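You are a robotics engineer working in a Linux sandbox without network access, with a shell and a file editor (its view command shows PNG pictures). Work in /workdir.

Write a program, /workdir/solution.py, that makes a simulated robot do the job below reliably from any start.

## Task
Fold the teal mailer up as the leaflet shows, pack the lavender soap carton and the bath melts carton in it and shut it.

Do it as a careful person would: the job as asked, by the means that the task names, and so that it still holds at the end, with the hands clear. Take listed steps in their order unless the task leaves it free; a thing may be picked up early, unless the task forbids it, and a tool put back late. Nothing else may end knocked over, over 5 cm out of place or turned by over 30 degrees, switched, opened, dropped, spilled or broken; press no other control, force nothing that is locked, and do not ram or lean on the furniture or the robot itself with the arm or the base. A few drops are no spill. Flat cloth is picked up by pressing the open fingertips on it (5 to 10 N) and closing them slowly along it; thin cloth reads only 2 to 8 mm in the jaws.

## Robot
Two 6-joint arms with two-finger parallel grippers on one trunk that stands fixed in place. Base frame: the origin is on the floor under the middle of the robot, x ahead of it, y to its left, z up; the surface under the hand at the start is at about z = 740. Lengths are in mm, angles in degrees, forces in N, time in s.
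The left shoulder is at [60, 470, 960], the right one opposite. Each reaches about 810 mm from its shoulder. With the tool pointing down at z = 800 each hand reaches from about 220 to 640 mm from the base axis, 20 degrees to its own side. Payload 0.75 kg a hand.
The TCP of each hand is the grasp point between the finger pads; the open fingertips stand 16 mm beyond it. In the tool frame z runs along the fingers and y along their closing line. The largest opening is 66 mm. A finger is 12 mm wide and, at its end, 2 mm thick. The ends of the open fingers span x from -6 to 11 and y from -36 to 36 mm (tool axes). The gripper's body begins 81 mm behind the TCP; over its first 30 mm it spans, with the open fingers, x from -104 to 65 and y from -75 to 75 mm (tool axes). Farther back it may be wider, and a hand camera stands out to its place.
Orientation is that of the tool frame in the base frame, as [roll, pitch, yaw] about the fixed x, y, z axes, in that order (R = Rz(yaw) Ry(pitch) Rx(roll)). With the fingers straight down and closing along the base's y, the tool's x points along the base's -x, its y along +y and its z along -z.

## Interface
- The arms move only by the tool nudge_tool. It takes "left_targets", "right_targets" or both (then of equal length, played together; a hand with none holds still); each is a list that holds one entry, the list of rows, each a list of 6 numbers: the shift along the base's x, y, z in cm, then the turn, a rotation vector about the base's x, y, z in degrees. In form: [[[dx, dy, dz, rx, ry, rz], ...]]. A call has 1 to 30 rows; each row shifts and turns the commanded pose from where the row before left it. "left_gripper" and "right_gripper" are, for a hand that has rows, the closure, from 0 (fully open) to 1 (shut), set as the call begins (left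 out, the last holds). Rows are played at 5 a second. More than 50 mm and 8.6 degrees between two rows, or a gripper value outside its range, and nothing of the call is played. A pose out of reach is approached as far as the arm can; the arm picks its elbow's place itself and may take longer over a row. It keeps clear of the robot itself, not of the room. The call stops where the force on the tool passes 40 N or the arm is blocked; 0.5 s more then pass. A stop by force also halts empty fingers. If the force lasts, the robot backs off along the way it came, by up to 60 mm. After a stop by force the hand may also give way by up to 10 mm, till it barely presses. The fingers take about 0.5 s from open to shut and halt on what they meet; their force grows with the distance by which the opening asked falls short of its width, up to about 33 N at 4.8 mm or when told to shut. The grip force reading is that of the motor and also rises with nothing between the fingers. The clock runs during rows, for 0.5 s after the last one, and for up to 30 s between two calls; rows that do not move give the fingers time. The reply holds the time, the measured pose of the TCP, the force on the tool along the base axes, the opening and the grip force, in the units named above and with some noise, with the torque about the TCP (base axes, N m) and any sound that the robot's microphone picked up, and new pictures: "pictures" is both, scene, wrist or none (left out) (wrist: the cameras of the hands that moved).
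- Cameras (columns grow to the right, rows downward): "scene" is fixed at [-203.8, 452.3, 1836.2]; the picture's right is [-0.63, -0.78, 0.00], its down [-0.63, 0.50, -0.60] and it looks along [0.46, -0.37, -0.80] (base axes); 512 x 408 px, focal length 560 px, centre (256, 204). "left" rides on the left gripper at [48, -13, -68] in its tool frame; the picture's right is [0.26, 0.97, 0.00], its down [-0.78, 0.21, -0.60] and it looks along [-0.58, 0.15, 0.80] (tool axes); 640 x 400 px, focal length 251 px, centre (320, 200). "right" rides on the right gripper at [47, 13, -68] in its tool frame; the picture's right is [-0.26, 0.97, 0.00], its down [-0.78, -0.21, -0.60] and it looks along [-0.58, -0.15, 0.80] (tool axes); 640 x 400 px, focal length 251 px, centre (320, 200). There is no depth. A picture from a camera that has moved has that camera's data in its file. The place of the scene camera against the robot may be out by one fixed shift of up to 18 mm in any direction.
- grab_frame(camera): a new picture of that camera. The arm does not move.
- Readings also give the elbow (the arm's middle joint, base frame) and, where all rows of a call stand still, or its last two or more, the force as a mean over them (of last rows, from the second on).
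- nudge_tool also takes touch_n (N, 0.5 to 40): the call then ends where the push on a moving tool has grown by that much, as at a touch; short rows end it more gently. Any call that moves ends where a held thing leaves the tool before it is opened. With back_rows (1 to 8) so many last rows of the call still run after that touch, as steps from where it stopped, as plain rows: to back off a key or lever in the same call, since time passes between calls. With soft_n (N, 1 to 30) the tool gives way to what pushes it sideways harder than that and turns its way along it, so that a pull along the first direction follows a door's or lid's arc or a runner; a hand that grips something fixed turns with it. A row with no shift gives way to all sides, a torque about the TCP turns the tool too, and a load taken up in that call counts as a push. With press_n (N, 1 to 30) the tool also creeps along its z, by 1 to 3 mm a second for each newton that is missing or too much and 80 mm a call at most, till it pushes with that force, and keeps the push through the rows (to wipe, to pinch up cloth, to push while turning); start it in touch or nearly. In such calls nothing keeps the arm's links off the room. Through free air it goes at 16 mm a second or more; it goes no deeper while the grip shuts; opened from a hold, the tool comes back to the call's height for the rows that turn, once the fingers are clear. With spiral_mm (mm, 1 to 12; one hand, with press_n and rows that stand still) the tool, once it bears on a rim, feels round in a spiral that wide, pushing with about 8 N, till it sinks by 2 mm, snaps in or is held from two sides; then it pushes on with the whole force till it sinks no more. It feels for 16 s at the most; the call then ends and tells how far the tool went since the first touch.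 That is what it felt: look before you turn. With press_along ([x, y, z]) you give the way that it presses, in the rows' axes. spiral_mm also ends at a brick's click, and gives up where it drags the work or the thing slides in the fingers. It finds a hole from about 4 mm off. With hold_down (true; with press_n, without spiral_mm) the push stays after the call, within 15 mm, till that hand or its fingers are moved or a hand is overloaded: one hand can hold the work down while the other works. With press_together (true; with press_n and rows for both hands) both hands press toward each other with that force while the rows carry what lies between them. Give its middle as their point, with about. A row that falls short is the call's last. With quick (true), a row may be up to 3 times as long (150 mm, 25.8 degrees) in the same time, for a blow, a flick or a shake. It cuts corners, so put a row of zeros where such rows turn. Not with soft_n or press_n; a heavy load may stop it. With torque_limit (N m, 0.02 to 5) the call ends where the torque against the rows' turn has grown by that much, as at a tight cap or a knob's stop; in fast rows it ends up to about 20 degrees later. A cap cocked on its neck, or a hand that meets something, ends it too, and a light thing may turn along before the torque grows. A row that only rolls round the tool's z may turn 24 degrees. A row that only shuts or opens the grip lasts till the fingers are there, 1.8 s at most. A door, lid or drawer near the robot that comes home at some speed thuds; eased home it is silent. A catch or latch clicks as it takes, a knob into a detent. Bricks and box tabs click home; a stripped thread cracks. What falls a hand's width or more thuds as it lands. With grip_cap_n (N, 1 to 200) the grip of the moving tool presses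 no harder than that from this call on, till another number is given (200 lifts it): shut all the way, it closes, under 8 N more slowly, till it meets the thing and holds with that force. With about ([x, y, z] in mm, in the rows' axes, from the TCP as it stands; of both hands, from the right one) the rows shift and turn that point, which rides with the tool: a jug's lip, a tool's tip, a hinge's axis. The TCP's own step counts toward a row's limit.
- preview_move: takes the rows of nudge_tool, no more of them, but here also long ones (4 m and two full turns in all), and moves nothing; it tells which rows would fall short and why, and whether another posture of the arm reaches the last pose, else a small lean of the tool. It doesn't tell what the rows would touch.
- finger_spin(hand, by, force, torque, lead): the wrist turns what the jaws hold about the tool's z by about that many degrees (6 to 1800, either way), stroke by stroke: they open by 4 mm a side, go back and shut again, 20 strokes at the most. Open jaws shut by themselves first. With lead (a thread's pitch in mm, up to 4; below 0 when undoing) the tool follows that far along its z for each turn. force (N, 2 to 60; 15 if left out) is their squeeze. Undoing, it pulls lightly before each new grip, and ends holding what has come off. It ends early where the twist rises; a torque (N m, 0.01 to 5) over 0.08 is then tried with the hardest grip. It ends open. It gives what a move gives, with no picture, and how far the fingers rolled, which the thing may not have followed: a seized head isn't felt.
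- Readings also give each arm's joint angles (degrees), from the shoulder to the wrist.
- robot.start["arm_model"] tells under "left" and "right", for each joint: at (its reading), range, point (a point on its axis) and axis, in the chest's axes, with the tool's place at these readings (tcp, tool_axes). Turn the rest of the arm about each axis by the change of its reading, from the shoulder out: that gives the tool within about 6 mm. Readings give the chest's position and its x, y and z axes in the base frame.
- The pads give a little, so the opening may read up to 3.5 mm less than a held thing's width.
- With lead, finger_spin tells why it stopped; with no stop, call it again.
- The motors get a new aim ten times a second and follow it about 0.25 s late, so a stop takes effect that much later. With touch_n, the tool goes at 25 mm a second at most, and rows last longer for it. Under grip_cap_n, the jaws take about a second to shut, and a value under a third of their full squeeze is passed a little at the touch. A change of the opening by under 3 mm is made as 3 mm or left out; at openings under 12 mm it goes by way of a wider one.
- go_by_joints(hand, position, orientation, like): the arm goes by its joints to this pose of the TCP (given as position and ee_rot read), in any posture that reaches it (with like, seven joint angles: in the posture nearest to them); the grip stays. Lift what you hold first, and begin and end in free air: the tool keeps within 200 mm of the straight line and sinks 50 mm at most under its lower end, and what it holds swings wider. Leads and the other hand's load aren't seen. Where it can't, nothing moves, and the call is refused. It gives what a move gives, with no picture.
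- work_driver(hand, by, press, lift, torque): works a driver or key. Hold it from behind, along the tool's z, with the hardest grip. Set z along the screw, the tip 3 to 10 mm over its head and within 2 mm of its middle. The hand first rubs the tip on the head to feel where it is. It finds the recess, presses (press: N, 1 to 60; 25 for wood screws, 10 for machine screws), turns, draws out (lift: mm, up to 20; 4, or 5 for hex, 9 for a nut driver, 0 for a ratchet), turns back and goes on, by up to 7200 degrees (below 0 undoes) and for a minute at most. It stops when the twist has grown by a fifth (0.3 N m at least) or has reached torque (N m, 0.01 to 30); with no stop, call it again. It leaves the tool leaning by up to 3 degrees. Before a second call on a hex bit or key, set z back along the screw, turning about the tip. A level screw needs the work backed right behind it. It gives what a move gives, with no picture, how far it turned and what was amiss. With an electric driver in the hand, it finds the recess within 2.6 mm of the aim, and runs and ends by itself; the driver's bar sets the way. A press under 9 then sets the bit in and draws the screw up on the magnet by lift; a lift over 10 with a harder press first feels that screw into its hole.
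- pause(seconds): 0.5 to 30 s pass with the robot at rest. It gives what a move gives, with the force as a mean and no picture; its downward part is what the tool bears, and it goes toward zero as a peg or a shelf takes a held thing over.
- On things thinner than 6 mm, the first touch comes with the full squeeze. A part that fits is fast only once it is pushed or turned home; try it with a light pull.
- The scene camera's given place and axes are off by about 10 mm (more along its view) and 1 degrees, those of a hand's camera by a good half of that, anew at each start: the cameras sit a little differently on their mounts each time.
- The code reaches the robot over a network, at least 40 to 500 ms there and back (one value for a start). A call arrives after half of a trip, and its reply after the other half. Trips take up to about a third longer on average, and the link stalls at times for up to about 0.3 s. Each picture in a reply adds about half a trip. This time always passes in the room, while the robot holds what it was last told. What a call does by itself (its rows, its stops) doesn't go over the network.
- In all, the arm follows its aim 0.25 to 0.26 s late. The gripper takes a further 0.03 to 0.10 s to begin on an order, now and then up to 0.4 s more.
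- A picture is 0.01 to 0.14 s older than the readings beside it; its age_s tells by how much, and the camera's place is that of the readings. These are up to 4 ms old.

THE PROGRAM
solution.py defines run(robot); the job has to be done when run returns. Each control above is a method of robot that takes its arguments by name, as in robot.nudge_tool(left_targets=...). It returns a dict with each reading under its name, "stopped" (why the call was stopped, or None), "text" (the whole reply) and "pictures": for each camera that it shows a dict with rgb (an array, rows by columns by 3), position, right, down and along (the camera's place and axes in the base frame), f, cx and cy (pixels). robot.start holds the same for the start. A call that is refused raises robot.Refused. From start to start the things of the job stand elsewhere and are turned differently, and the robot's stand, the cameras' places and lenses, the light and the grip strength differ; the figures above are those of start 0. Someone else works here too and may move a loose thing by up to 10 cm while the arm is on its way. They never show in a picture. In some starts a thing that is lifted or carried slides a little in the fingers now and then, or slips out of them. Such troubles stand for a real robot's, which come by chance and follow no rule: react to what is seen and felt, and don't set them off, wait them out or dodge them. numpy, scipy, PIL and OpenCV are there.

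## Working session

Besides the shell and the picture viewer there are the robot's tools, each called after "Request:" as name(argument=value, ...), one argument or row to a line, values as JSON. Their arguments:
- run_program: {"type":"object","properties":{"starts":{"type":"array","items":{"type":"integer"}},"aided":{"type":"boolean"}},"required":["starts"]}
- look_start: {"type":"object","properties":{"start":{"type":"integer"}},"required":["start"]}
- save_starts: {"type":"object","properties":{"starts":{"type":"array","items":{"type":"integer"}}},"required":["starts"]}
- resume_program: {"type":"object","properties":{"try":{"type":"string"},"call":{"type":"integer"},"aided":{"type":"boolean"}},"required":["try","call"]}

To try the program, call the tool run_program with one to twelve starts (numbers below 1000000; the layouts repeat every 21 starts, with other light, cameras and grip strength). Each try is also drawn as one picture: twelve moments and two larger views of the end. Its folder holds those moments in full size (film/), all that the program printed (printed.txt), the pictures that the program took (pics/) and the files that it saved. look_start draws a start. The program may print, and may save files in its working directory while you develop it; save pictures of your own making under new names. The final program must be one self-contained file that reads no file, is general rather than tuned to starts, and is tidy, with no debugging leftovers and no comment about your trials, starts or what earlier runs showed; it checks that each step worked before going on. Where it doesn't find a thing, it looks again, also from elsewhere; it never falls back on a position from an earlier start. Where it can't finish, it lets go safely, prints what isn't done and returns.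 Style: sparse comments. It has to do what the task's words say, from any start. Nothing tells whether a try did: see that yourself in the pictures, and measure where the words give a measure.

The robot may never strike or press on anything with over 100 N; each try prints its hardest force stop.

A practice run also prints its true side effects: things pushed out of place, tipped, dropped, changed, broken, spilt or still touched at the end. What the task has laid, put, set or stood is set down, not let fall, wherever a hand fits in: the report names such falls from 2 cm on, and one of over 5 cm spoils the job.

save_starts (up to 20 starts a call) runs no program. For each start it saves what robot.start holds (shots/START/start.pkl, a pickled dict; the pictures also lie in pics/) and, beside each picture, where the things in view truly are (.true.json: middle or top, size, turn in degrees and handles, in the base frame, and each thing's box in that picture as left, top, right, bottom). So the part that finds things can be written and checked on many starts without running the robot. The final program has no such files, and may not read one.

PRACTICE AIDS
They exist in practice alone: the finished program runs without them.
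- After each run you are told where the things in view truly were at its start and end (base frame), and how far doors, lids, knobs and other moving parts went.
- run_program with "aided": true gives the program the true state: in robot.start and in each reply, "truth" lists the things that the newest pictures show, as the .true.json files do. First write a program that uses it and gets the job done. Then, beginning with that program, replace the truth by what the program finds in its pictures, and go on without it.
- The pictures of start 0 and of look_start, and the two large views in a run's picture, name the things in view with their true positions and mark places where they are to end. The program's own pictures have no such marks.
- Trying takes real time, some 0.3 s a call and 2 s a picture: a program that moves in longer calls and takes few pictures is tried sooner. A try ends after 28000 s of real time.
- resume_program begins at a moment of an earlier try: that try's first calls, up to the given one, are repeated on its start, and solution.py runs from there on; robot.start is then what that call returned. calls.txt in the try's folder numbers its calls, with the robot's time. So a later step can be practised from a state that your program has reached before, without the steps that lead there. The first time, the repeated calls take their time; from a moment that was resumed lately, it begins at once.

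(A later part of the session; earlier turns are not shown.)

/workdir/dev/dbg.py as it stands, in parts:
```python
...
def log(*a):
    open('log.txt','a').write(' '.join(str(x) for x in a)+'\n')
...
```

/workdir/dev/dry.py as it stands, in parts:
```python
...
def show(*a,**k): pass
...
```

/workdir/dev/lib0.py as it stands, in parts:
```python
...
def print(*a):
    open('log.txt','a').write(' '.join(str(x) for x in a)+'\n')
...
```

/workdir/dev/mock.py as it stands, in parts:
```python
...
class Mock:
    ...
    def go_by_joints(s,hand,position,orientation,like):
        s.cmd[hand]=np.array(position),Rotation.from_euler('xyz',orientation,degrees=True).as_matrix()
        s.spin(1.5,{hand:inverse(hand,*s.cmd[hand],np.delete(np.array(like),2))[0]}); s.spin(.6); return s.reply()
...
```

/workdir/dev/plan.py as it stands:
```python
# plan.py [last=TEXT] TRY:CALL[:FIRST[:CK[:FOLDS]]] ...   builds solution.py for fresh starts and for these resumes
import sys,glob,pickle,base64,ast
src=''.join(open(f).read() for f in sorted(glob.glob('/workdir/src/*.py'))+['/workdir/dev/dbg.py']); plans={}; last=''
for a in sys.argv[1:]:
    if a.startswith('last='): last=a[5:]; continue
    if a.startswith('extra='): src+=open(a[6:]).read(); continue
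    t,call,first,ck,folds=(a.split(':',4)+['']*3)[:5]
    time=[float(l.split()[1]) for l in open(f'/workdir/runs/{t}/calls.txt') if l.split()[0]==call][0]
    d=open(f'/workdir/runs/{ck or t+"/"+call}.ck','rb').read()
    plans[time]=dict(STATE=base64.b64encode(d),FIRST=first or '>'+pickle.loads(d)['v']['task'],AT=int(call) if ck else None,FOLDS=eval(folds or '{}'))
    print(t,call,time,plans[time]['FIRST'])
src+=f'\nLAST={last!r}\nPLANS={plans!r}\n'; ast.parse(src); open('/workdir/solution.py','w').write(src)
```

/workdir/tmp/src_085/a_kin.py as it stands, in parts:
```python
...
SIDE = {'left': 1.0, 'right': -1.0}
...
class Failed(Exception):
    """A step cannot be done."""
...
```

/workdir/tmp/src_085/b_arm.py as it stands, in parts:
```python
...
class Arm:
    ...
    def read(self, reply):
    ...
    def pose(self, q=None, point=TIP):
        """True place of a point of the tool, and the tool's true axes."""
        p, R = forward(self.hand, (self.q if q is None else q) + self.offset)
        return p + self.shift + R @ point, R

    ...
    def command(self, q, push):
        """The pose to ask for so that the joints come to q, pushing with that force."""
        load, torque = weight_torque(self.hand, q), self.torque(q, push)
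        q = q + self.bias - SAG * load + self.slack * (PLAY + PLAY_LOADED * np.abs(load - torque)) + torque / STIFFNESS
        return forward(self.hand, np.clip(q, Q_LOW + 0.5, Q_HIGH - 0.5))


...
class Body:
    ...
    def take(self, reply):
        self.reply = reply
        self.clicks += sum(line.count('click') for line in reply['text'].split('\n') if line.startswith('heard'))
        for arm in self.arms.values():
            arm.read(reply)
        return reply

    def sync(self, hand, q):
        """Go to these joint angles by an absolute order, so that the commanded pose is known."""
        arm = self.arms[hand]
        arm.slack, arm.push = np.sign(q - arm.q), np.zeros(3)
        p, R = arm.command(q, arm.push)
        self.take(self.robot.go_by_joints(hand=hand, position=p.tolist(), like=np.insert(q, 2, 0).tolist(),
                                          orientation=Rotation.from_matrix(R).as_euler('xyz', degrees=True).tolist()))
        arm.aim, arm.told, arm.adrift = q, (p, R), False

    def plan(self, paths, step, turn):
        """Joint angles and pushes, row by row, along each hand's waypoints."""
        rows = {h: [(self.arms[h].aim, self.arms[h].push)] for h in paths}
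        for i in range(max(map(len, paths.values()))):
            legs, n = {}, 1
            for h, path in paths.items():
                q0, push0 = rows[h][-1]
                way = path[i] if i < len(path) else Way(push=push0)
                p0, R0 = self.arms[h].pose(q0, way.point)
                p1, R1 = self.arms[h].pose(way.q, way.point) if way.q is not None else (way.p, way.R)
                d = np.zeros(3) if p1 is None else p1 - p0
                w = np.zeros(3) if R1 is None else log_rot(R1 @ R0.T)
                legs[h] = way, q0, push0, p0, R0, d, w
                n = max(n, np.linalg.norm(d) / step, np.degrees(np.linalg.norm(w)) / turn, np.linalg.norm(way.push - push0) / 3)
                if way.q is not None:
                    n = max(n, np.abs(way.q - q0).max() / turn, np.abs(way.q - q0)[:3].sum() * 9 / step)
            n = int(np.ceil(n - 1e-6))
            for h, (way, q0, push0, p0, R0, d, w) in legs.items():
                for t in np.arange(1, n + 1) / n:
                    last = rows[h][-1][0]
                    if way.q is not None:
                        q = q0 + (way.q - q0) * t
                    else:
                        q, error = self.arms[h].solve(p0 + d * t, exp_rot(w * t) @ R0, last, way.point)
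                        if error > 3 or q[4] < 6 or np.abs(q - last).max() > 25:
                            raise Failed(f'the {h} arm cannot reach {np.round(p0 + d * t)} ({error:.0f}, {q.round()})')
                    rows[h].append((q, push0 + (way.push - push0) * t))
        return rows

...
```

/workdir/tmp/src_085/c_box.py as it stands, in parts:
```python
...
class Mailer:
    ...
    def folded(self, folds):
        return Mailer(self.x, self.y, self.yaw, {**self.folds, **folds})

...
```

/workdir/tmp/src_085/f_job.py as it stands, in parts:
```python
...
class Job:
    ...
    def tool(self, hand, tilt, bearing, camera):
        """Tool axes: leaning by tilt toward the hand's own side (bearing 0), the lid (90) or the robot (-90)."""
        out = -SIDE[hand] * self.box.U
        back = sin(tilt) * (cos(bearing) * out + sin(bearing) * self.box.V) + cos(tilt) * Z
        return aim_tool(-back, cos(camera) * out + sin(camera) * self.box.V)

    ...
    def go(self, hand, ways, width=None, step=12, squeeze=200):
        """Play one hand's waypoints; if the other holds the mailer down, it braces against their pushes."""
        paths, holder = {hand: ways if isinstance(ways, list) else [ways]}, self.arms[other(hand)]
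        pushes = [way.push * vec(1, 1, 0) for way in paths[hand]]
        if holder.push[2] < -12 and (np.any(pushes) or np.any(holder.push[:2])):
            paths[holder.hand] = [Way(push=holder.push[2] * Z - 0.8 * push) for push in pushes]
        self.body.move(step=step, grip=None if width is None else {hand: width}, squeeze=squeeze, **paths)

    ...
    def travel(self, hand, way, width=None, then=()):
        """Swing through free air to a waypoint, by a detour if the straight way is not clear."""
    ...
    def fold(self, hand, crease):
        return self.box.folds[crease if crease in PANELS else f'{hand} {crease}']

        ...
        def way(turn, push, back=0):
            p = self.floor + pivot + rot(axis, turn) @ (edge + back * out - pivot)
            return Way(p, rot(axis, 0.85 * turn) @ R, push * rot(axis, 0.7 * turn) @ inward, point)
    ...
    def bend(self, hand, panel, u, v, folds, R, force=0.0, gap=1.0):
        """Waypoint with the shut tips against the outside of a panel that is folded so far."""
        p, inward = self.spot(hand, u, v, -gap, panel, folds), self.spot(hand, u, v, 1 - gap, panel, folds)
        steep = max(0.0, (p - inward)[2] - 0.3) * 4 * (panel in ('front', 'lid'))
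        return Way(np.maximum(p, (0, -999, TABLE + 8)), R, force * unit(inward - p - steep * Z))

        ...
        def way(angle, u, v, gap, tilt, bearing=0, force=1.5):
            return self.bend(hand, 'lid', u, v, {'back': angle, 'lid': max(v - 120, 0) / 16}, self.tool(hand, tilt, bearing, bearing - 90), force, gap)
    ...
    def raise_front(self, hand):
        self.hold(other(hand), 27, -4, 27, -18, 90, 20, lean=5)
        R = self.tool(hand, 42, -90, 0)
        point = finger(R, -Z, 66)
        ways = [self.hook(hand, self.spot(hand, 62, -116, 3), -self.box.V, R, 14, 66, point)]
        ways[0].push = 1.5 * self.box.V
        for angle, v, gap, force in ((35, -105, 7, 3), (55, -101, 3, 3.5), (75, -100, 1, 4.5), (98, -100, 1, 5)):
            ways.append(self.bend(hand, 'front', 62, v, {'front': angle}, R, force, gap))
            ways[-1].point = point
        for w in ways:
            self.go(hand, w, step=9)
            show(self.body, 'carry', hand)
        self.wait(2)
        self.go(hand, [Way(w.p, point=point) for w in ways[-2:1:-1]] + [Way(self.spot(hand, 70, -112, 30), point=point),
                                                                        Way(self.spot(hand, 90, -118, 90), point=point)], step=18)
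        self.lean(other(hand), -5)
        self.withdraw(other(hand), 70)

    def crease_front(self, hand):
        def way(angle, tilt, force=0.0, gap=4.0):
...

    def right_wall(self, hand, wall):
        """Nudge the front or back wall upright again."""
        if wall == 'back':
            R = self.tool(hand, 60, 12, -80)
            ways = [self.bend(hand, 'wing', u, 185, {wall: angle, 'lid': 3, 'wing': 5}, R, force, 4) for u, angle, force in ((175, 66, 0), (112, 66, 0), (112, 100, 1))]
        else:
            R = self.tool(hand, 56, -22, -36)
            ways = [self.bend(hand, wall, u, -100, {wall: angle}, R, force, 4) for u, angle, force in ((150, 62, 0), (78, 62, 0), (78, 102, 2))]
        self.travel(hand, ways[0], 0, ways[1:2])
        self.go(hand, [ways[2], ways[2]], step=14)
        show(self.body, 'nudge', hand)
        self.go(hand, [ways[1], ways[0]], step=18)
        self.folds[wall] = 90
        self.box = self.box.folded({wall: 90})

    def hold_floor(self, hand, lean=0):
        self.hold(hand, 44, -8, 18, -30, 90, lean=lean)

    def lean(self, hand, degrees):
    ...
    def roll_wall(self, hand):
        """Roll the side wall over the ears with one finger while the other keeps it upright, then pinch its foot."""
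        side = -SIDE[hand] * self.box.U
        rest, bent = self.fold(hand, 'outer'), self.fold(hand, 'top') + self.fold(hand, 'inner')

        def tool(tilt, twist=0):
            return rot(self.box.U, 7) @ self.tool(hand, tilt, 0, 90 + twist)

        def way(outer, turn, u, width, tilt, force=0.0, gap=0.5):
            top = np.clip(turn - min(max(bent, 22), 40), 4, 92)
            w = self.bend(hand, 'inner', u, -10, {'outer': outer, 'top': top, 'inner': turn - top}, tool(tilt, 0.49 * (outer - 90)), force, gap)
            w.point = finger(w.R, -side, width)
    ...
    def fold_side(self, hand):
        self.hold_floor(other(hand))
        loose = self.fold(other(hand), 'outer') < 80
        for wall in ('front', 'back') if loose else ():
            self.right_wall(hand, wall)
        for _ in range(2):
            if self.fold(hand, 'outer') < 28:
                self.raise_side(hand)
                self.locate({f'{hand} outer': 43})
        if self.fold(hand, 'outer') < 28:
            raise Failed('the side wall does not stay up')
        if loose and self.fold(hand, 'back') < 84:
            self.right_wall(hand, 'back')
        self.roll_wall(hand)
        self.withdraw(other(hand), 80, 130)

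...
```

View /workdir/runs/085_start1/film.png

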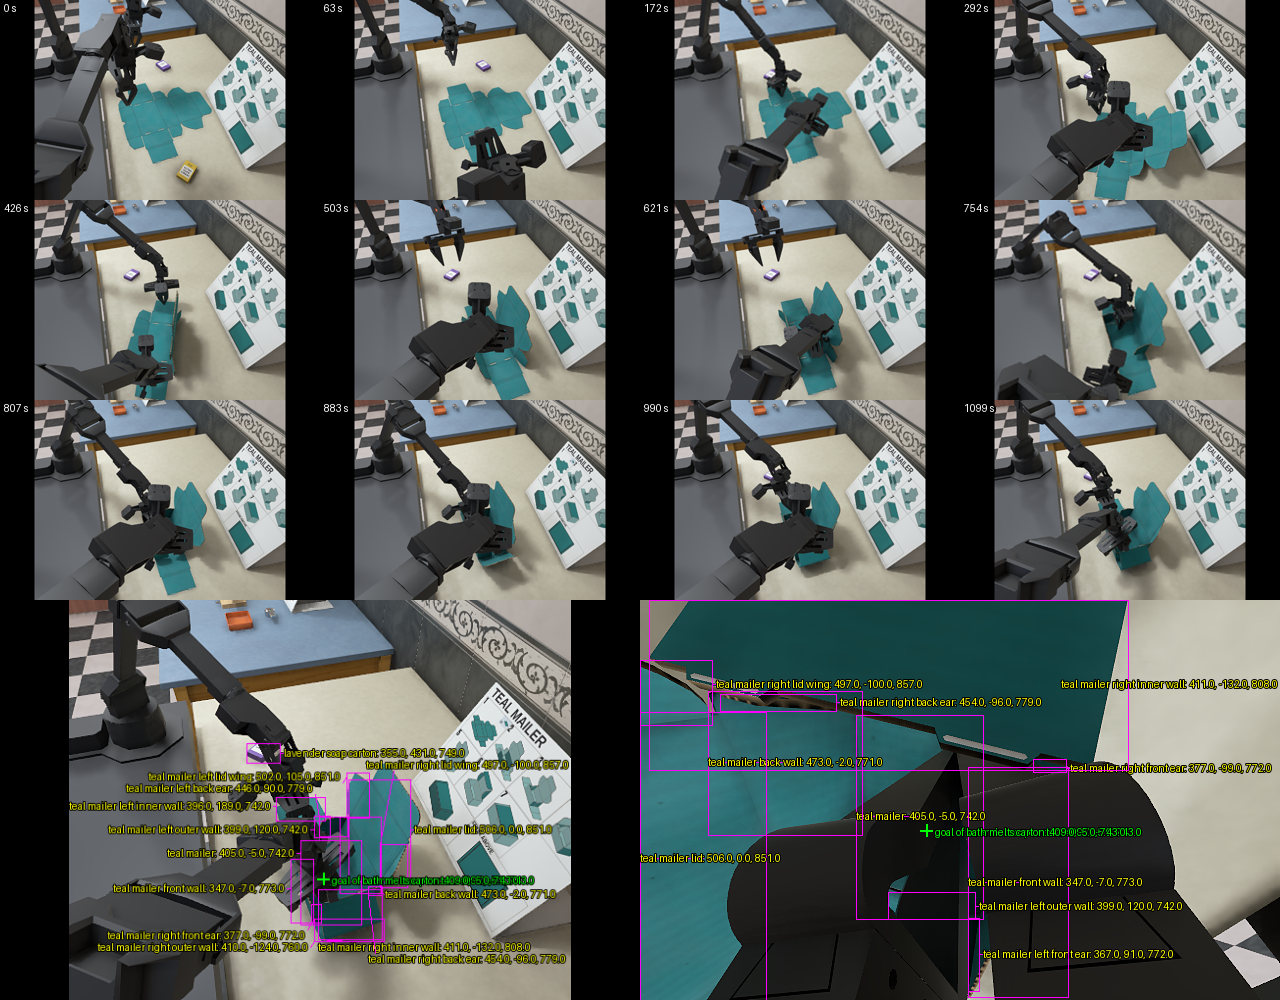

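```bash
cd /workdir && awk '/== fold the right ears/{f=1} f' runs/085_start10/log.txt | cut -c1-210 | head -64
```

```text
#417 798s == fold the right ears in  | 409,-3 -89.0  LBE=83 LFE=83 RBE=83 RFE=82 
CK 417
   loc 22 [0.3 0.9 0. ] 45 mis 1,0 F=90(78)
#429 819s nudge r:e-2,1,-3 F-8,-6,4 | 413,-1 -86.0  FW=92 
#432 830s nudge r:e4,-4,-5 F5,0,0 | 415,0 -85.0  BW=92 FW=87 L=9 RLW=33 
   edge felt -0.3
#442 854s pried 44 slip -0.1 floor 0.1 r:e-2,0,0 F-4,-10,5 | 415,0 -85.0  BW=90 RIW=34 RWT=12 
   loc 23 [0.  0.3 0.6] 38 mis 2,0 RT=4 RI=13 RW=14
#450 870s low r:e-1,0,0 F2,0,1 | 415,0 -85.0  RIW=16 
#451 872s up r:e-2,0,0 F-3,-1,2 | 415,0 -85.0  RLW=14 
#452 873s up r:e0,-3,-2 F3,1,-3 | 415,0 -85.0  RIW=17 ROW=8 
#453 874s up r:e0,-3,-5 F4,-1,-3 | 415,0 -85.0  RIW=20 ROW=21 RWT=5 
#454 875s up r:e0,-3,-4 F3,1,-3 | 415,0 -85.0  BW=88 ROW=42 
#455 876s up r:e1,-6,-4 F-2,-5,-1 | 415,0 -85.0  FW=84 RBE=86 RFE=85 RIW=14 ROW=63 
#456 878s up r:e4,-12,-7 F-1,-6,-3 | 415,0 -85.0  BW=77 RBE=88 RFE=89 RIW=-18 RLW=36 ROW=86 RWT=-8 
#458 882s let go r:e0,3,-1 F0,0,2 | 415,0 -85.0  RBE=83 RFE=82 
   loc 24 [0.6 0.5 0.8] 44 mis 2,1 B=76(76) RO=33(43) RW=16
#465 899s nudge r:e-1,-1,-4 F6,1,-1 | 415,0 -85.0  BW=92 L=5 RBE=88 RLW=31 ROW=42 
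#468 910s over r:e-1,-4,-2 F-1,-3,0 | 415,0 -85.0  BW=72 FW=83 RBE=84 RFE=87 RIW=8 RLW=61 ROW=76 RWT=4 
#469 911s over r:e0,-4,-2 F-2,-7,3 | 415,0 -85.0  BW=69 RBE=92 RFE=95 RLW=86 ROW=91 RWT=2 
#470 912s over r:e0,-5,-2 F-2,-10,7 | 415,0 -85.0  RBE=101 RFE=130 RIW=-5 RLW=90 ROW=94 RWT=3 
#471 913s over r:e1,-11,-6 F-3,-11,8 | 415,0 -85.0  RBE=103 RFE=140 RLW=92 
#472 914s over r:e0,-13,-6 F-3,-8,10 | 415,0 -85.0  FW=78 RBE=107 RFE=134 RLW=94 ROW=96 
#473 915s roll 108 w28.5 r:e1,-11,-1 F-8,-9,15 | 415,0 -85.0  FW=76 RBE=119 RFE=143 RLW=98 ROW=99 
#474 916s roll 122 w28.5 r:e0,-9,3 F-8,-9,17 | 415,0 -85.0  FW=71 RBE=142 RFE=148 RLW=107 ROW=104 RWT=-2 
#475 917s roll 134 w31.5 r:e1,0,9 F-6,-7,15 | 416,1 -84.0  BW=52 FW=52 RBE=157 RFE=159 RIW=-2 RLW=55 ROW=118 
#476 918s roll 143 w36.5 r:e5,-1,12 F-4,-7,16 | 416,1 -84.0  BW=34 FW=34 RBE=150 RFE=151 ROW=128 
#477 919s roll 150 w35.7 r:e5,3,17 F-9,-12,21 | 416,1 -84.0  BW=17 FW=18 RBE=143 RFE=144 ROW=136 
#478 920s shut w27.7 r:e5,9,19 F-4,-6,18 | 416,1 -84.0  BW=6 FW=6 RFE=142 ROW=140 
#479 921s shut w17.5 r:e4,8,11 F-1,-2,8 | 416,1 -84.0  RBE=139 RFE=139 ROW=138 
#482 925s pinched w0.0 r:e-1,5,5 F3,2,-1 | 416,1 -84.0  BW=16 FW=24 RBE=120 RFE=124 RIW=6 ROW=118 RWT=4 
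#483 926s drawn w0.0 r:e-7,-1,-6 F1,0,3 | 416,1 -84.0  RBE=128 RFE=133 RIW=10 ROW=124 RWT=6 
#484 928s drawn w0.0 r:e-6,-5,-7 F0,-3,10 | 416,1 -84.0  RBE=130 RFE=135 
#486 930s loose w11.0 r:e-3,-11,-6 F-2,-7,1 | 417,2 -84.0   
#489 934s pinched w0.0 r:e-4,3,0 F-1,-1,-1 | 417,3 -83.0  BW=17 FW=26 RBE=123 RFE=127 RIW=8 ROW=120 
#490 935s drawn w0.0 r:e-7,-3,-10 F0,-3,8 | 417,3 -83.0  RBE=130 RFE=137 ROW=125 
#491 937s drawn w0.0 r:e-8,-5,-7 F-2,-6,16 | 417,3 -83.0  RIW=11 
#493 939s loose w10.6 r:e-3,-9,-6 F-2,-7,1 | 419,5 -83.0  RIW=9 
#496 943s pinched w0.0 r:e-3,1,-3 F0,-1,-2 | 419,5 -82.0  RBE=125 RFE=131 ROW=121 
#497 945s drawn w0.0 r:e-9,-4,-15 F1,0,12 | 419,5 -82.0  RBE=128 RFE=134 RIW=14 ROW=124 RWT=9 
#498 946s drawn w0.0 r:e-9,-4,-8 F-4,-6,20 | 419,5 -82.0   
#500 949s loose w10.6 r:e-3,-7,-6 F-2,-7,0 | 421,7 -81.0  RFE=136 RIW=10 RWT=6 
TROUBLE roll the right side wall Failed('the right hand found nothing to press on')
   loc 25 [-3.4 -2.5  1.6] 63 mis 3,10,7 F=75(32) B=6(29) LT=5(-0) LI=10(0) RO=65(75) RT=90(2) RI=90(2) RW=58
   loc 26 [-6.3 -8.2  1.6] 50 mis 14,9,10 F=80(32) B=7(29) LO=9(0) LW=-5 RO=77(75) RT=4(2) RI=36(2) RW=81
   loc 27 [-6.8  2.4  0.5] 68 mis 9,8,8 F=90(32) B=6(29) LO=15(0) LBE=92(82) RO=75(75) RT=4(2) RI=24(2) RW=56
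#532 1006s == roll the right side wall  | 424,39 -91.0 24 BW=29 FW=32 LBE=82 LFE=82 RBE=88 RFE=89 RIW=2 ROW=75 
   loc 28 [-1.   0.7  0.3] 42 mis 2,0 F=37(36) B=29(29) RO=66(74) RI=24(2) RW=80
#546 1040s nudge r:e-1,0,0 F-4,-3,2 | 424,40 -86.0  FW=34 LFE=78 RFE=122 ROW=77 
#550 1052s nudge r:e2,-1,0 F4,1,-2 | 414,36 -94.0  FW=31 
#554 1064s over r:e7,-1,5 F0,-3,2 | 414,36 -94.0  RFE=89 ROW=83 
#555 1066s over r:e0,0,1 F-4,-3,0 | 414,36 -94.0  RBE=97 RFE=98 ROW=97 
#556 1067s over r:e-6,2,-3 F-2,-3,1 | 414,36 -94.0  RBE=105 RFE=105 ROW=103 
#557 1068s over r:e-7,-3,-8 F-3,-3,1 | 414,36 -94.0  RBE=107 RFE=108 ROW=105 
#558 1069s over r:e-6,-7,-11 F-4,-4,2 | 414,36 -94.0  RBE=109 RFE=110 
#559 1070s roll 108 w29.3 r:e0,-15,-14 F-4,-4,2 | 414,36 -94.0  RBE=105 RFE=106 ROW=103 
#560 1071s roll 122 w26.2 r:e4,-16,-11 F-2,-4,1 | 414,36 -94.0  FW=33 
#561 1072s roll 134 w31.2 r:e5,-12,-4 F-4,-4,3 | 414,36 -94.0  RBE=127 RFE=131 ROW=118 
#562 1073s roll 143 w36.5 r:e7,-9,5 F-6,-8,9 | 414,36 -94.0  BW=26 FW=29 RBE=143 RFE=146 ROW=130 
#563 1074s roll 150 w35.7 r:e8,-4,12 F-8,-10,15 | 414,37 -94.0  BW=11 FW=12 RFE=142 ROW=138 
#564 1076s shut w27.4 r:e9,2,16 F-5,-8,15 | 414,37 -94.0  BW=4 FW=4 RBE=89 ROW=140 
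#565 1076s shut w18.2 r:e8,0,9 F-2,-3,5 | 414,37 -94.0  BW=6 FW=10 RFE=89 ROW=136 
#568 1080s pinched w0.0 r:e5,0,4 F0,-1,-1 | 414,37 -94.0  BW=15 FW=17 RBE=84 RFE=79 ROW=125 
#569 1082s drawn w0.0 r:e-1,-5,-9 F1,-1,2 | 414,37 -94.0  RIW=5 ROW=128 RWT=3 
```

```bash
cd /workdir && for s in 3 4 5 7 8 9; do echo --- $s; awk '/== fold the right ears/{f=1} /== roll the right/{f=0} f' runs/085_start$s/log.txt | grep -E "ears in|nudge|loc|over|roll 1[02]|let go" | cut -c1-150 ; done
```

```text
--- 3
#395 838s == fold the right ears in  | 406,-2 -88.0  LBE=81 LFE=84 RBE=83 RFE=83 
   loc 22 [0.2 0.2 0.1] 38 mis 1,1 F=90(80)
#406 860s nudge r:e-4,-1,0 F-7,-3,2 | 410,-1 -85.0  FW=92 
#409 871s nudge r:e-5,2,0 F4,2,-1 | 411,1 -83.0  FW=89 
   loc 23 [ 0.3 -0.4 -0.1] 40 mis 2,0 B=68(68) RT=4 RI=14
#437 929s let go r:e3,-2,1 F0,1,1 | 412,1 -83.0  RBE=83 RFE=83 
   loc 24 [ 0.2 -0.6 -0.1] 35 mis 0,1 RO=43(44)
#443 945s nudge r:e3,-2,0 F7,1,0 | 412,1 -83.0  BW=92 L=12 RBE=88 RLW=16 ROW=43 
#446 956s over r:e-4,5,1 F-3,-3,1 | 412,1 -83.0  BW=88 FW=85 RFE=87 RLW=2 ROW=76 RWT=3 
#447 957s over r:e-3,1,-2 F-3,-5,1 | 412,1 -83.0  RBE=90 RFE=90 RIW=20 ROW=90 RWT=7 
#448 958s over r:e-2,0,-1 F-2,-8,4 | 412,1 -83.0  RIW=29 RWT=16 
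#449 960s over r:e-2,0,-3 F-1,-4,6 | 412,1 -83.0  RWT=56 
#450 961s over r:e-2,-3,-5 F-2,-2,6 | 412,1 -83.0  RWT=83 
#451 962s roll 108 w29.5 r:e-3,-3,-5 F-3,0,7 | 412,1 -83.0  RIW=34 ROW=88 RWT=94 
#452 963s roll 122 w27.0 r:e-1,-3,-4 F-2,0,6 | 412,1 -83.0  RIW=40 
   loc 25 [ 1.4  0.5 -0. ] 58 mis 2,0,1 RO=90(90) RT=90(87) RI=90(92)
--- 4
#474 928s == fold the right ears in  | 407,-7 -89.0  LBE=82 LFE=84 RBE=83 RFE=82 
   loc 25 [ 0.4  1.2 -0.4] 34 mis 2,0 
#488 952s nudge r:e-1,1,-2 F-7,-3,2 | 412,-4 -86.0  FW=92 
#491 962s nudge r:e4,-5,1 F6,0,-1 | 413,-3 -84.0  BW=92 FW=90 L=10 RLW=30 
   loc 26 [ 1.   0.6 -0.2] 30 mis 1,0 RT=0 RI=0 RW=12(12)
   loc 27 [ 1.1  0.8 -0.2] 31 mis 1,0 RT=4 RI=14 RW=12(12)
#533 1050s let go r:e2,2,2 F1,1,1 | 413,-3 -84.0  RBE=83 RFE=82 
   loc 28 [ 0.9  0.8 -0.1] 26 mis 3,0 B=85(85) RO=44(45) RW=13
#539 1064s over r:e-1,2,0 F-3,-4,1 | 413,-3 -84.0  FW=85 RBE=87 RFE=87 RIW=20 ROW=75 
#540 1065s over r:e0,0,-2 F-4,-7,1 | 413,-3 -84.0  RBE=90 RFE=90 ROW=90 RWT=7 
#541 1066s over r:e0,0,-2 F-2,-8,5 | 413,-3 -84.0  BW=84 RBE=105 RFE=107 RIW=30 RWT=19 
#542 1067s over r:e0,-1,-4 F-2,-6,6 | 413,-3 -84.0  RWT=59 
#543 1068s over r:e-2,-1,-7 F-1,-3,5 | 413,-3 -84.0  RBE=93 RFE=90 RWT=86 
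#544 1070s roll 108 w29.2 r:e-1,-3,-5 F-3,-2,7 | 413,-3 -84.0  RBE=89 RIW=38 ROW=88 RWT=92 
#545 1071s roll 122 w26.9 r:e-1,-4,-3 F-4,-1,7 | 413,-3 -84.0  RIW=44 
   loc 29 [ 1.9  1.1 -0.2] 49 mis 1,1,0 RO=90(90) RT=90(90) RI=90(89) RW=12(12)
--- 5
#402 759s == fold the right ears in  | 400,0 -90.0  LBE=82 LFE=83 RBE=82 RFE=83 
   loc 22 [-0.2  0.5  0.7] 38 mis 1,0 F=89(79)
#416 781s nudge r:e-2,-2,-4 F-6,-4,2 | 403,2 -87.0  FW=92 
#419 792s nudge r:e3,-5,-1 F5,0,0 | 405,3 -86.0  BW=92 FW=89 L=10 RLW=29 
   loc 23 [0.  0.2 0.1] 34 mis 2,0 RT=4 RI=15 RW=11
#446 844s let go r:e-1,-1,1 F1,1,1 | 405,3 -85.0  RFE=83 RIW=18 
   loc 24 [-0.3  0.4  0. ] 33 mis 1,0 B=85(85) RO=42(42) RW=10
#452 856s over r:e-1,0,1 F-2,-3,2 | 405,3 -85.0  BW=83 RBE=86 RFE=87 RIW=21 ROW=72 RWT=4 
#453 857s over r:e0,0,1 F-2,-4,1 | 405,3 -85.0  RBE=90 RFE=90 ROW=90 
#454 858s over r:e0,0,0 F-1,-8,4 | 405,3 -85.0  RBE=95 RFE=96 RIW=30 RWT=13 
#455 860s over r:e0,-1,0 F-1,-3,7 | 405,3 -85.0  RBE=96 RFE=98 RIW=35 RWT=41 
#456 860s over r:e0,-2,-3 F0,-2,6 | 405,3 -85.0  RBE=90 RFE=90 RIW=33 RWT=69 
#457 861s roll 108 w30.0 r:e0,-4,0 F-4,-2,10 | 405,3 -85.0  RBE=97 RIW=36 RWT=83 
#458 863s roll 122 w27.5 r:e1,-5,0 F-4,-1,8 | 405,3 -85.0  RBE=92 RIW=39 RWT=92 
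   loc 25 [0.9 0.3 0.8] 52 mis 2,2,1 RO=92(90) RT=90(93) RI=90(86) RW=12(11)
--- 7
#392 799s == fold the right ears in  | 408,-4 -89.0  LBE=85 LFE=82 RBE=80 RFE=84 
   loc 22 [-0.3 -1.   0.1] 45 mis 1,1 F=90(75)
#403 820s nudge r:e-8,1,-1 F-9,-7,7 | 409,-3 -88.0  FW=92 
#406 830s nudge r:e0,-4,-2 F6,2,-1 | 410,-3 -88.0  BW=92 FW=85 L=11 RLW=22 
   loc 23 [-0.1 -1.   0.1] 36 mis 2,1 RT=4 RI=16 RW=6
#433 885s let go r:e1,1,3 F1,0,1 | 409,-3 -88.0  RBE=80 RFE=84 RIW=18 
   loc 24 [-0.3 -0.9 -0. ] 39 mis 2,2 B=85(85) RO=43(43) RW=5
#439 897s over r:e-1,2,1 F-3,-3,1 | 409,-3 -88.0  BW=83 FW=84 RBE=86 RFE=86 RIW=21 ROW=73 RWT=4 
#440 899s over r:e-3,1,1 F-2,-5,1 | 409,-3 -88.0  RBE=90 RFE=90 ROW=90 
#441 900s over r:e-3,2,0 F-2,-6,4 | 409,-3 -88.0  RBE=99 RFE=100 RIW=31 RWT=13 
#442 901s over r:e-2,1,-1 F-1,-4,6 | 409,-3 -88.0  RIW=36 RWT=38 
#443 902s over r:e-2,-1,-3 F0,-2,6 | 409,-3 -88.0  RBE=90 RFE=90 RIW=34 RWT=66 
#444 903s roll 108 w30.0 r:e-2,-2,-1 F-4,-3,12 | 409,-3 -88.0  RBE=98 RIW=38 RWT=80 
#445 904s roll 122 w27.7 r:e-1,-3,-2 F-3,0,8 | 409,-3 -88.0  RBE=91 RIW=45 RWT=90 
   loc 25 [-0.6 -0.4  0.5] 61 mis 2,1,1 RO=90(90) RT=90(90) RI=90(90) RW=7(7)
--- 8
#429 828s == fold the right ears in  | 408,-1 -90.0  LBE=83 LFE=83 RBE=82 RFE=83 
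   loc 23 [0.2 0.8 1. ] 42 mis 1,0 
#441 851s nudge r:e-1,0,-2 F-6,-5,2 | 410,4 -86.0  FW=92 
#444 862s nudge r:e-2,3,-2 F4,1,-2 | 411,4 -85.0  BW=67 FW=89 
   loc 24 [-0.2  1.   0.4] 43 mis 3,0 B=66(67) RT=4 RI=16
#470 915s let go r:e-1,0,-1 F0,0,2 | 411,5 -85.0  RBE=82 RFE=83 RIW=16 RWT=4 
   loc 25 [-0.4  0.9  0.3] 38 mis 1,0 RO=42(42)
#476 929s nudge r:e4,-7,-1 F7,0,-2 | 412,6 -85.0  BW=92 L=10 RBE=88 RLW=17 ROW=41 
#479 940s over r:e0,-2,0 F-2,-2,1 | 412,6 -85.0  BW=86 RFE=86 RIW=20 RLW=4 ROW=70 RWT=6 
#480 941s over r:e1,-3,-2 F-1,-3,2 | 412,6 -85.0  RFE=89 ROW=88 
#481 943s over r:e0,-2,-2 F-2,-7,4 | 412,6 -85.0  RBE=90 RIW=25 ROW=90 RWT=14 
#482 944s over r:e0,-2,-2 F-2,-2,8 | 412,6 -85.0  RIW=30 RWT=47 
#483 945s over r:e0,-4,-3 F-1,-1,8 | 412,6 -85.0  RIW=28 RWT=76 
#484 946s roll 108 w30.1 r:e1,-6,-3 F-2,0,10 | 412,6 -85.0  RIW=31 ROW=88 RWT=98 
#485 947s roll 122 w28.1 r:e3,-5,-1 F-3,0,8 | 412,6 -85.0  RIW=34 
   loc 26 [0.3 0.9 0.4] 53 mis 1,1,2 RO=91(90) RT=90(94) RI=90(86)
--- 9
#404 768s == fold the right ears in  | 406,0 -90.0  LBE=85 LFE=82 RBE=82 RFE=83 
   loc 22 [-0.6  0.6  0.4] 40 mis 0,0 F=90(79)
#418 790s nudge r:e-2,1,-2 F-7,-4,2 | 409,2 -87.0  FW=92 
#421 800s nudge r:e3,-4,-1 F6,0,0 | 411,4 -86.0  BW=92 FW=88 L=10 RLW=31 
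   loc 23 [0.1 0.7 0.7] 34 mis 1,1 RT=4 RI=14 RW=11
#446 850s let go r:e-2,1,0 F0,0,1 | 411,4 -86.0  RFE=83 
   loc 24 [-0.1  0.9  0.7] 37 mis 2,1 RO=43(44)
#452 862s over r:e-5,1,-1 F-2,-2,-1 | 411,4 -86.0  RBE=86 RFE=87 RIW=17 ROW=74 
#453 863s over r:e-5,0,-1 F-2,-4,1 | 411,4 -86.0  RBE=90 RFE=90 ROW=90 
#454 864s over r:e-5,-1,-1 F-2,-7,6 | 411,4 -86.0  RBE=96 RFE=97 RIW=24 RWT=13 
#455 865s over r:e-5,-1,-2 F-1,-3,7 | 411,4 -86.0  FW=84 RBE=99 RFE=101 RIW=28 RWT=47 
#456 866s over r:e-5,-3,-5 F-1,-2,7 | 411,4 -86.0  RBE=90 RFE=90 RIW=26 RWT=80 
#457 867s roll 108 w29.6 r:e-4,-5,-2 F-3,-2,11 | 411,4 -86.0  RIW=33 ROW=89 RWT=91 
#458 869s roll 122 w27.2 r:e-3,-4,-1 F-4,0,8 | 411,4 -86.0  RIW=40 RWT=93 
   loc 25 [1.4 0.1 0.6] 57 mis 2,1,1 RO=91(90) RT=90(92) RI=90(87) RW=11(12)
```

```bash
cd /workdir && cat > tmp/st.py <<'E'
import re,glob,sys,numpy as np
for d in sorted(glob.glob('runs/08[15]_*')):
    cur=[]
    for l in open(d+'/log.txt'):
        m=re.match(r'#\d+ \d+s (over|roll \d+|shut|pinched|drawn|loose|seated \d+) ?(w[\d.]+)? ([lr]):e(-?\d+),(-?\d+),(-?\d+)',l)
        if m and not (m[1]=='pinched' and not m[2]):
            s=1 if m[3]=='l' else -1
            cur.append(f"{s*int(m[5])}/{m[6]}" if m[1] in('over',) or m[1].startswith('roll') else (m[1][0]+(m[2] or m[1][6:]).lstrip('w').split('.')[0]))
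            h=m[3]
        if '== roll' in l or 'TROUBLE roll' in l:
            if cur: print(d[5:],h,' '.join(cur),'|',' '.join(re.findall(h.upper()+r'(?:WT|IW)=\d+',l)))
            cur=[]
E
python3 tmp/st.py
```

```text
081_start1 r -1/0 -1/1 0/0 0/-1 2/-3 3/-1 4/-1 3/1 2/1 -1/3 s27 s21 p9 d9 d9 l12 s 2 | RIW=99 RWT=81
081_start1 l 0/-1 0/-3 2/-3 3/-5 4/-7 5/-7 5/-6 4/-3 4/-3 1/-2 s28 s19 p9 d9 d9 l12 s 4 | LIW=88 LWT=91
081_start2 r -1/0 0/-1 1/-1 1/-2 2/-4 6/-3 5/-1 3/1 3/0 1/0 s28 s20 p15 d14 d14 l11 p8 d8 d9 l11 s 2 | RIW=96 RWT=84
081_start2 l -2/2 0/1 0/-1 1/-1 3/-4 6/-5 6/-3 4/0 3/1 1/3 s27 s22 p13 d14 d14 l11 p8 d8 d8 l13 s 4 | LIW=92 LWT=87
081_start4 r -1/2 -1/1 -1/1 0/1 1/-1 5/-1 4/-2 3/1 2/1 1/3 s28 s21 p15 d15 d15 l12 p8 d8 d8 l12 s 2 | RIW=99 RWT=80
081_start4 l 0/2 0/1 0/0 1/0 2/-1 6/-2 5/-1 3/1 2/2 0/3 s26 s19 p14 d14 d14 l12 p8 d9 d9 l11 s 4 | LIW=100 LWT=80
081_start6 r -1/1 0/0 0/0 1/-1 2/-3 5/-3 5/-1 3/2 2/2 2/2 s28 s19 p14 d15 d16 l10 p8 d8 d8 l12 s 2 | RIW=98 RWT=81
081_start6 l 0/0 0/-1 1/-2 1/-3 3/-5 5/-5 4/-4 3/-2 3/-1 1/0 s27 s20 p8 d9 d9 l11 s 4 | LIW=99 LWT=80
085_start1 r 4/3 4/3 3/4 1/3 2/2 2/6 2/10 0/16 -2/10 -4/17 s33 s33 p36 d36 d37 l34 p35 d34 d34 l31 p30 d28 d28 l21 s 0 | RIW=71 RWT=31
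085_start1 r -8/9 -4/3 2/1 -1/0 1/3 0/4 -4/10 -5/17 s36 s37 p38 d37 d39 l39 p37 d37 d37 l37 p37 d36 d38 l39 | 
085_start10 r 4/-2 4/-2 5/-2 11/-6 13/-6 11/-1 9/3 0/9 1/12 -3/17 s27 s17 p0 d0 d0 l11 p0 d0 d0 l10 p0 d0 d0 l10 | 
085_start10 r 1/5 0/1 -2/-3 3/-8 7/-11 15/-14 16/-11 12/-4 9/5 4/12 s27 s18 p0 d0 d0 l11 p0 d0 d0 l11 p0 d0 d0 l11 | 
085_start10 r -1/2 -4/2 -9/1 -2/-5 -2/-6 13/-12 16/-8 11/-3 8/0 6/9 s27 s17 p0 d0 d0 l10 p0 d0 d0 l11 p0 d0 d0 l11 | 
085_start3 r -5/1 -1/-2 0/-1 0/-3 3/-5 3/-5 3/-4 2/-1 2/-1 1/0 s26 s20 p16 d16 d17 l12 p8 d9 d9 l11 s 2 | RIW=92 RWT=87
085_start3 l 1/2 0/3 0/1 0/0 2/-1 5/-1 4/2 3/3 4/1 2/3 s26 s19 p14 d15 d13 l12 p8 d9 d9 l11 s 4 | LIW=89 LWT=90
085_start4 r -2/0 0/-2 0/-2 1/-4 1/-7 3/-5 4/-3 2/-1 2/-2 0/0 s27 s18 p14 d15 d15 l10 p8 d9 d9 l11 s 2 | RIW=89 RWT=90
085_start4 l 0/-1 0/-3 2/-3 2/-4 4/-6 4/-6 4/-5 3/-4 3/-3 1/-3 s28 s18 p13 d13 d13 l12 p8 d9 d9 l11 s 4 | LIW=96 LWT=83
085_start5 r 0/1 0/1 0/0 1/0 2/-3 4/0 5/0 3/0 3/0 2/2 s28 s20 p8 d9 d9 l11 s 2 | RIW=86 RWT=93
085_start5 l 0/1 2/-1 2/-2 3/-3 5/-5 7/-5 7/-3 5/0 5/1 2/2 s28 s22 p14 d15 d15 l12 p8 d8 d9 l11 s 4 | LIW=87 LWT=92
085_start7 r -2/1 -1/1 -2/0 -1/-1 1/-3 2/-1 3/-2 2/0 1/0 0/0 s27 s17 p8 d9 d9 l11 s 2 | RIW=90 RWT=90
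085_start7 l 0/3 0/2 0/1 1/1 2/-1 6/-3 5/-2 4/1 3/2 1/4 s28 s21 p15 d16 d16 l12 p8 d9 d9 l11 s 4 | LIW=87 LWT=93
085_start8 r 2/0 3/-2 2/-2 2/-2 4/-3 6/-3 5/-1 4/1 4/1 3/2 s28 s21 p12 d12 d9 l12 p8 d8 d9 l11 s 2 | RIW=86 RWT=94
085_start8 l 0/2 0/1 -1/0 0/0 2/-2 5/-2 4/1 4/1 3/1 1/2 s26 s20 p8 d9 d9 l11 s 4 | LIW=86 LWT=94
085_start9 r -1/-1 0/-1 1/-1 1/-2 3/-5 5/-2 4/-1 4/0 2/-1 2/0 s27 s19 p14 d15 d15 l10 p8 d9 d9 l11 s 2 | RIW=87 RWT=92
085_start9 l -3/3 -1/1 -1/0 0/-1 1/-1 6/-4 5/-2 2/1 1/3 1/4 s28 s21 p13 d13 d14 l12 p8 d8 d9 l11 s 4 | LIW=86 LWT=94
```

```bash
cd /workdir && python3 - <<'E'
import re
p='src/f_job.py'; s=open(p).read()
old=s[s.index("    def right_wall(self, hand, wall):"):s.index("    def hold_floor(self")]
new='''    def right_wall(self, hand, wall):
        """Nudge the front wall, or the back wall by the tuck flap, upright again."""
        if wall == 'back':
            rest, R = self.box.folds['back'], self.tool(hand, 68, 8, -82)
            upright = 88 - 0.4 * max(self.fold(hand, 'wing'), 0)
            ways = [self.bend(hand, 'lid', u, 250, {wall: angle, 'lid': lid}, R, force, gap) for u, angle, lid, force, gap in (
                (135, rest - 7, 0, 0, 10), (58, rest - 7, 0, 0, 10), (58, upright, 7, 0.7, 4))]
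        else:
            R = self.tool(hand, 56, -22, -36)
            ways = [self.bend(hand, wall, u, -100, {wall: angle}, R, force, 4) for u, angle, force in ((150, 62, 0), (78, 62, 0), (78, 99, 1.5))]
        self.travel(hand, ways[0], 0, ways[1:2])
        self.go(hand, [ways[2], ways[2]], step=14)
        show(self.body, 'nudge', hand)
        self.go(hand, [ways[1], ways[0]], step=18)
        self.folds[wall] = 88
        self.box = self.box.folded({wall: 88})

'''
s=s.replace(old,new)
s=s.replace('''        for wall in ('front', 'back') if loose else ():
            self.right_wall(hand, wall)
''','''        if loose:
            self.right_wall(hand, 'front')
''')
s=s.replace('''        for w in ways:
            self.go(hand, w, step=12)
            show(self.body, 'over', hand)
        for turn, u, width, tilt, force in steps + ((134, 190, 31, 12, 4), (143, 204, 37, 9, 3), (150, 214, 37, 6, 2)):
            self.go(hand, way(90, turn, u, width, tilt, force), width, step=8)
            show(self.body, f'roll {turn} w{self.arms[hand].width}', hand)
''','''        for w in ways:
            self.go(hand, w, step=12)
            show(self.body, 'over', hand)
        for turn, u, width, tilt, force in steps + ((134, 190, 31, 12, 4), (143, 204, 37, 9, 3), (150, 214, 37, 6, 2)):
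            self.go(hand, way(90, turn, u, width, tilt, force), width, step=8)
            show(self.body, f'roll {turn} w{self.arms[hand].width}', hand)
            lag = arm.pose()[0] - arm.pose(arm.aim)[0]
            if lag @ side > 10.5 or lag[2] > 9:
                raise Failed('the side wall jams')
''')
s=s.replace('''        """Roll the side wall over the ears with one finger while the other keeps it upright, then pinch its foot."""
        side = -SIDE[hand] * self.box.U
''','''        """Roll the side wall over the ears with one finger while the other keeps it upright, then pinch its foot."""
        arm, side = self.arms[hand], -SIDE[hand] * self.box.U
''')
open(p,'w').write(s)
p='src/b_arm.py'; s=open(p).read()
old=s[s.index("    def sync(self, hand, q):"):s.index("    def plan(self, paths")]
new='''    def sync(self, hand, q):
        """Where there is room, go to these joint angles by an absolute order, so that the commanded pose is known."""
        arm = self.arms[hand]
        arm.slack = np.sign(q - arm.q)
        p, R = arm.command(q, np.zeros(3))
        try:
            self.take(self.robot.go_by_joints(hand=hand, position=p.tolist(), like=np.insert(q, 2, 0).tolist(),
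                                              orientation=Rotation.from_matrix(R).as_euler('xyz', degrees=True).tolist()))
        except self.robot.Refused:
            return
        arm.aim, arm.told, arm.push, arm.adrift = q, (p, R), np.zeros(3), False

'''
s=s.replace(old,new)
open(p,'w').write(s)
E
cat dev/dry.py; python3 dev/dry.py 24 fold_side; grep -n "CK\|==" runs/085_start1/log.txt | tail -8 | cut -c1-100; grep -n "CK\|==" runs/085_start10/log.txt | tail -8| cut -c1-100
```

```text
# kinematic dry run of each manoeuvre over scattered poses: python3 dev/dry.py N [regex]
exec(open('/workdir/dev/load.py').read())
import traceback,collections
for a in sys.argv[3:]: exec(a)
rng=np.random.default_rng(1); NOTES=[]
def log(*a):
    if 'tight' in a[0]: NOTES.append(f'tight {a[1]} {a[2]}/{a[3]}')
def show(*a,**k): pass
snap=checkpoint=show
QS=[]
_plan=Body.plan
def plan(self,paths,step,turn):
    r=_plan(self,paths,step,turn)
    for h in r: QS.extend(q for q,_ in r[h])
    return r
Body.plan=plan
def play(self,poses,hands,order):
    for h in hands:
        if h+'_gripper' in order: self.arms[h].width=66*(1-order[h+'_gripper'])
Body.play=play
_move=Body.move
def move(self,*a,**k):
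    _move(self,*a,**k)
    for x in self.arms.values(): x.q=x.aim
Body.move=move
def sync(self,h,q): a=self.arms[h]; a.q=a.aim=q; a.adrift=False; a.push=np.zeros(3)
Body.sync=sync
def locate(self,folds={}):
    if any('ear' in n for n in folds): self.look(BACKWARD)
    self.look(LOOKS[0]); self.box=self.box.folded(folds)
Job.locate=locate; Job.view=Job.confirm=Job.wait=lambda *a:None; Job.holds=lambda *a:True; Carton.find=lambda *a:True
def make(goal,folds,dp,dy):
    j=Job.__new__(Job); b=j.body=Body.__new__(Body); j.arms=b.arms={h:Arm(h) for h in HANDS}; b.clicks=0; j.floor=np.zeros(3); j.folds=dict.fromkeys(CREASES,0.); j.grasps={}
    for h,a in j.arms.items():
        a.offset=rng.normal(size=6)*(0.7,0.4,0.4,1.8,1.5,1.8); a.shift=rng.normal(size=3)*2; a.width=66; a.force=vec(0,0,9); a.told=None; b.sync(h,LOOKS[0])
    r=rng.uniform(-1,1,3); F={}
    for n,v in folds.items():
        v=rng.uniform(*v) if isinstance(v,tuple) else v
        for m in CREASES:
            if m==n or m.endswith(' '+n): F[m]=v
    j.box=Mailer(goal.x+dp*r[0],goal.y+dp*r[1],goal.yaw+dy*r[2],F)
    j.goods=Carton('l',(52,76,19),None),Carton('b',(46,70,18),None); j.cartons=dict(zip(HANDS,j.goods))
    for h,c in j.cartons.items(): c.x,c.y,c.yaw=350+rng.normal()*5,SIDE[h]*rng.choice([410,410,430,470]),90+40*SIDE[h]+rng.normal()*3
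    return j
W={'front':(78,92),'back':(68,88)}; E={**W,'front ear':82,'back ear':82}
R={**E,'front':90,'back':89,'right outer':90,'right top':88,'right inner':92}; B={**R,'outer':90,'top':88,'inner':92}
CASES=[('raise_back','right',NEAR,{},12,6),('start_front','right',Mailer(375,-25,-116),{'back':(35,44)},14,7),('crease_back','right',Mailer(370,-20,-118),{'back':(35,44),'front':20},16,7),
 ('shift',FAR,Mailer(368,-15,-119),{'back':(66,88),'front':20},16,7),('raise_front','right',FAR,{'back':(66,85),'front':20},14,7),('crease_front','right',FAR,{'back':(66,85),'front':(45,55)},14,7),
 ('shift',WORK,FAR,{'back':(66,85),'front':90},14,7),('fold_ears','left',WORK,{**W,'front ear':(-33,0),'back ear':(-15,0)},10,5),('fold_ears','right',WORK,{**W,'front ear':(-33,0),'back ear':(-15,0)},10,5),
 ('fold_side','right',WORK,E,12,6),('fold_side','left',WORK,R,14,7),('fold_side','right',WORK,{**E,'right outer':(40,55),'right top':40,'right inner':75},12,6),('fold_side','left',WORK,{**R,'left outer':(40,55),'left top':40,'left inner':75},14,7),
 ('shift',WORK,WORK,R,45,15),('shift',WORK,WORK,B,45,15),('shift',WORK,WORK,{**B,'tuck':72,'wing':97},45,15),('shift',MIDDLE,MIDDLE,{'back':40},35,12),
 ('pack','left',WORK,B,15,7),('pack','right',WORK,B,15,7),('fold_flaps','right',WORK,B,15,7),('fold_flaps','left',WORK,{**B,'tuck':72,'right wing':97},15,7),('shut','left',WORK,{**B,'tuck':72,'wing':97},15,7)]
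for k,(name,arg,goal,folds,dp,dy) in enumerate(CASES):
    if len(sys.argv)>2 and not re.search(sys.argv[2],name): continue
    bad=collections.Counter(); QS.clear(); ex={}
    for i in range(int(sys.argv[1])):
        j=make(goal,folds,dp,dy); NOTES.clear(); st=j.box.state()[:3].round()
        try: getattr(j,name)(arg); j.locate({'left front ear':82} if 'ears' in name else {})
        except Failed as e:
            key=' '.join(f'{f.name}:{f.lineno}' for f in traceback.extract_tb(e.__traceback__) if 'f_job' in f.filename and f.name not in('go',)); bad[key]+=1; ex[key]=f'{st} {str(e)[-62:]}'
        for n in set(NOTES): bad[n.split('/')[0][:11]]+=1; ex[n.split('/')[0][:11]]=n
    Q=np.array(QS+[LOOKS[0]]); print(k,name,arg if isinstance(arg,str) else '','j6',round(np.abs(Q[:,5]).max()),'j5',round(Q[:,4].min()),'j2',round(Q[:,1].max()))
    for key,n in bad.items(): print('     ',n,key,ex[key])
9 fold_side right j6 168 j5 13 j2 62
10 fold_side left j6 171 j5 12 j2 45
11 fold_side right j6 167 j5 22 j2 61
12 fold_side left j6 168 j5 21 j2 46
78:#291 570s == crease the front wall  | 436,-33 -86.0  FW=90 LFE=-21 RFE=-21 
79:CK 291
82:#315 603s == moved  | 410,-2 -90.0  LFE=-21 RBE=-19 RFE=-21 
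89:#347 696s == fold the left ears in  | 408,-4 -90.0  LBE=84 LFE=84 RFE=-21 
90:CK 347
97:#380 791s == fold the right ears in  | 407,-3 -90.0  LBE=84 LFE=84 RBE=82 RFE=85 
98:CK 380
142:#481 982s == roll the right side wall  | 406,-3 -89.0  LBE=84 LFE=84 RBE=82 RFE=85 RIW=71 RLW=54
93:CK 383
100:#417 798s == fold the right ears in  | 409,-3 -89.0  LBE=83 LFE=83 RBE=83 RFE=82 
101:CK 417
146:#532 1006s == roll the right side wall  | 424,39 -91.0 24 BW=29 FW=32 LBE=82 LFE=82 RBE=88 RFE=8
176:#608 1140s == roll the right side wall  | 422,47 -90.0  BW=17 FW=22 LBE=82 LFE=78 RBE=59 RFE=47 
179:#632 1176s == moved  | 423,12 -82.0  FW=21 LBE=82 LFE=78 RBE=59 RFE=47 RIW=2 ROW=105 
182:#657 1210s == moved  | 417,-1 -87.0  FW=21 LBE=82 LFE=78 RBE=57 RFE=46 RIW=2 ROW=103 
212:#733 1330s == roll the right side wall  | 423,8 -85.0 7 FW=22 LBE=82 LFE=78 RBE=61 RFE=48 RIW=2 
```

```bash
cd /workdir && python3 dev/plan.py "last=roll the right" 085_start1:380 085_start10:417
```

```text
085_start1 380 792.0 >fold the right ears in
085_start10 417 798.9 >fold the right ears in
```

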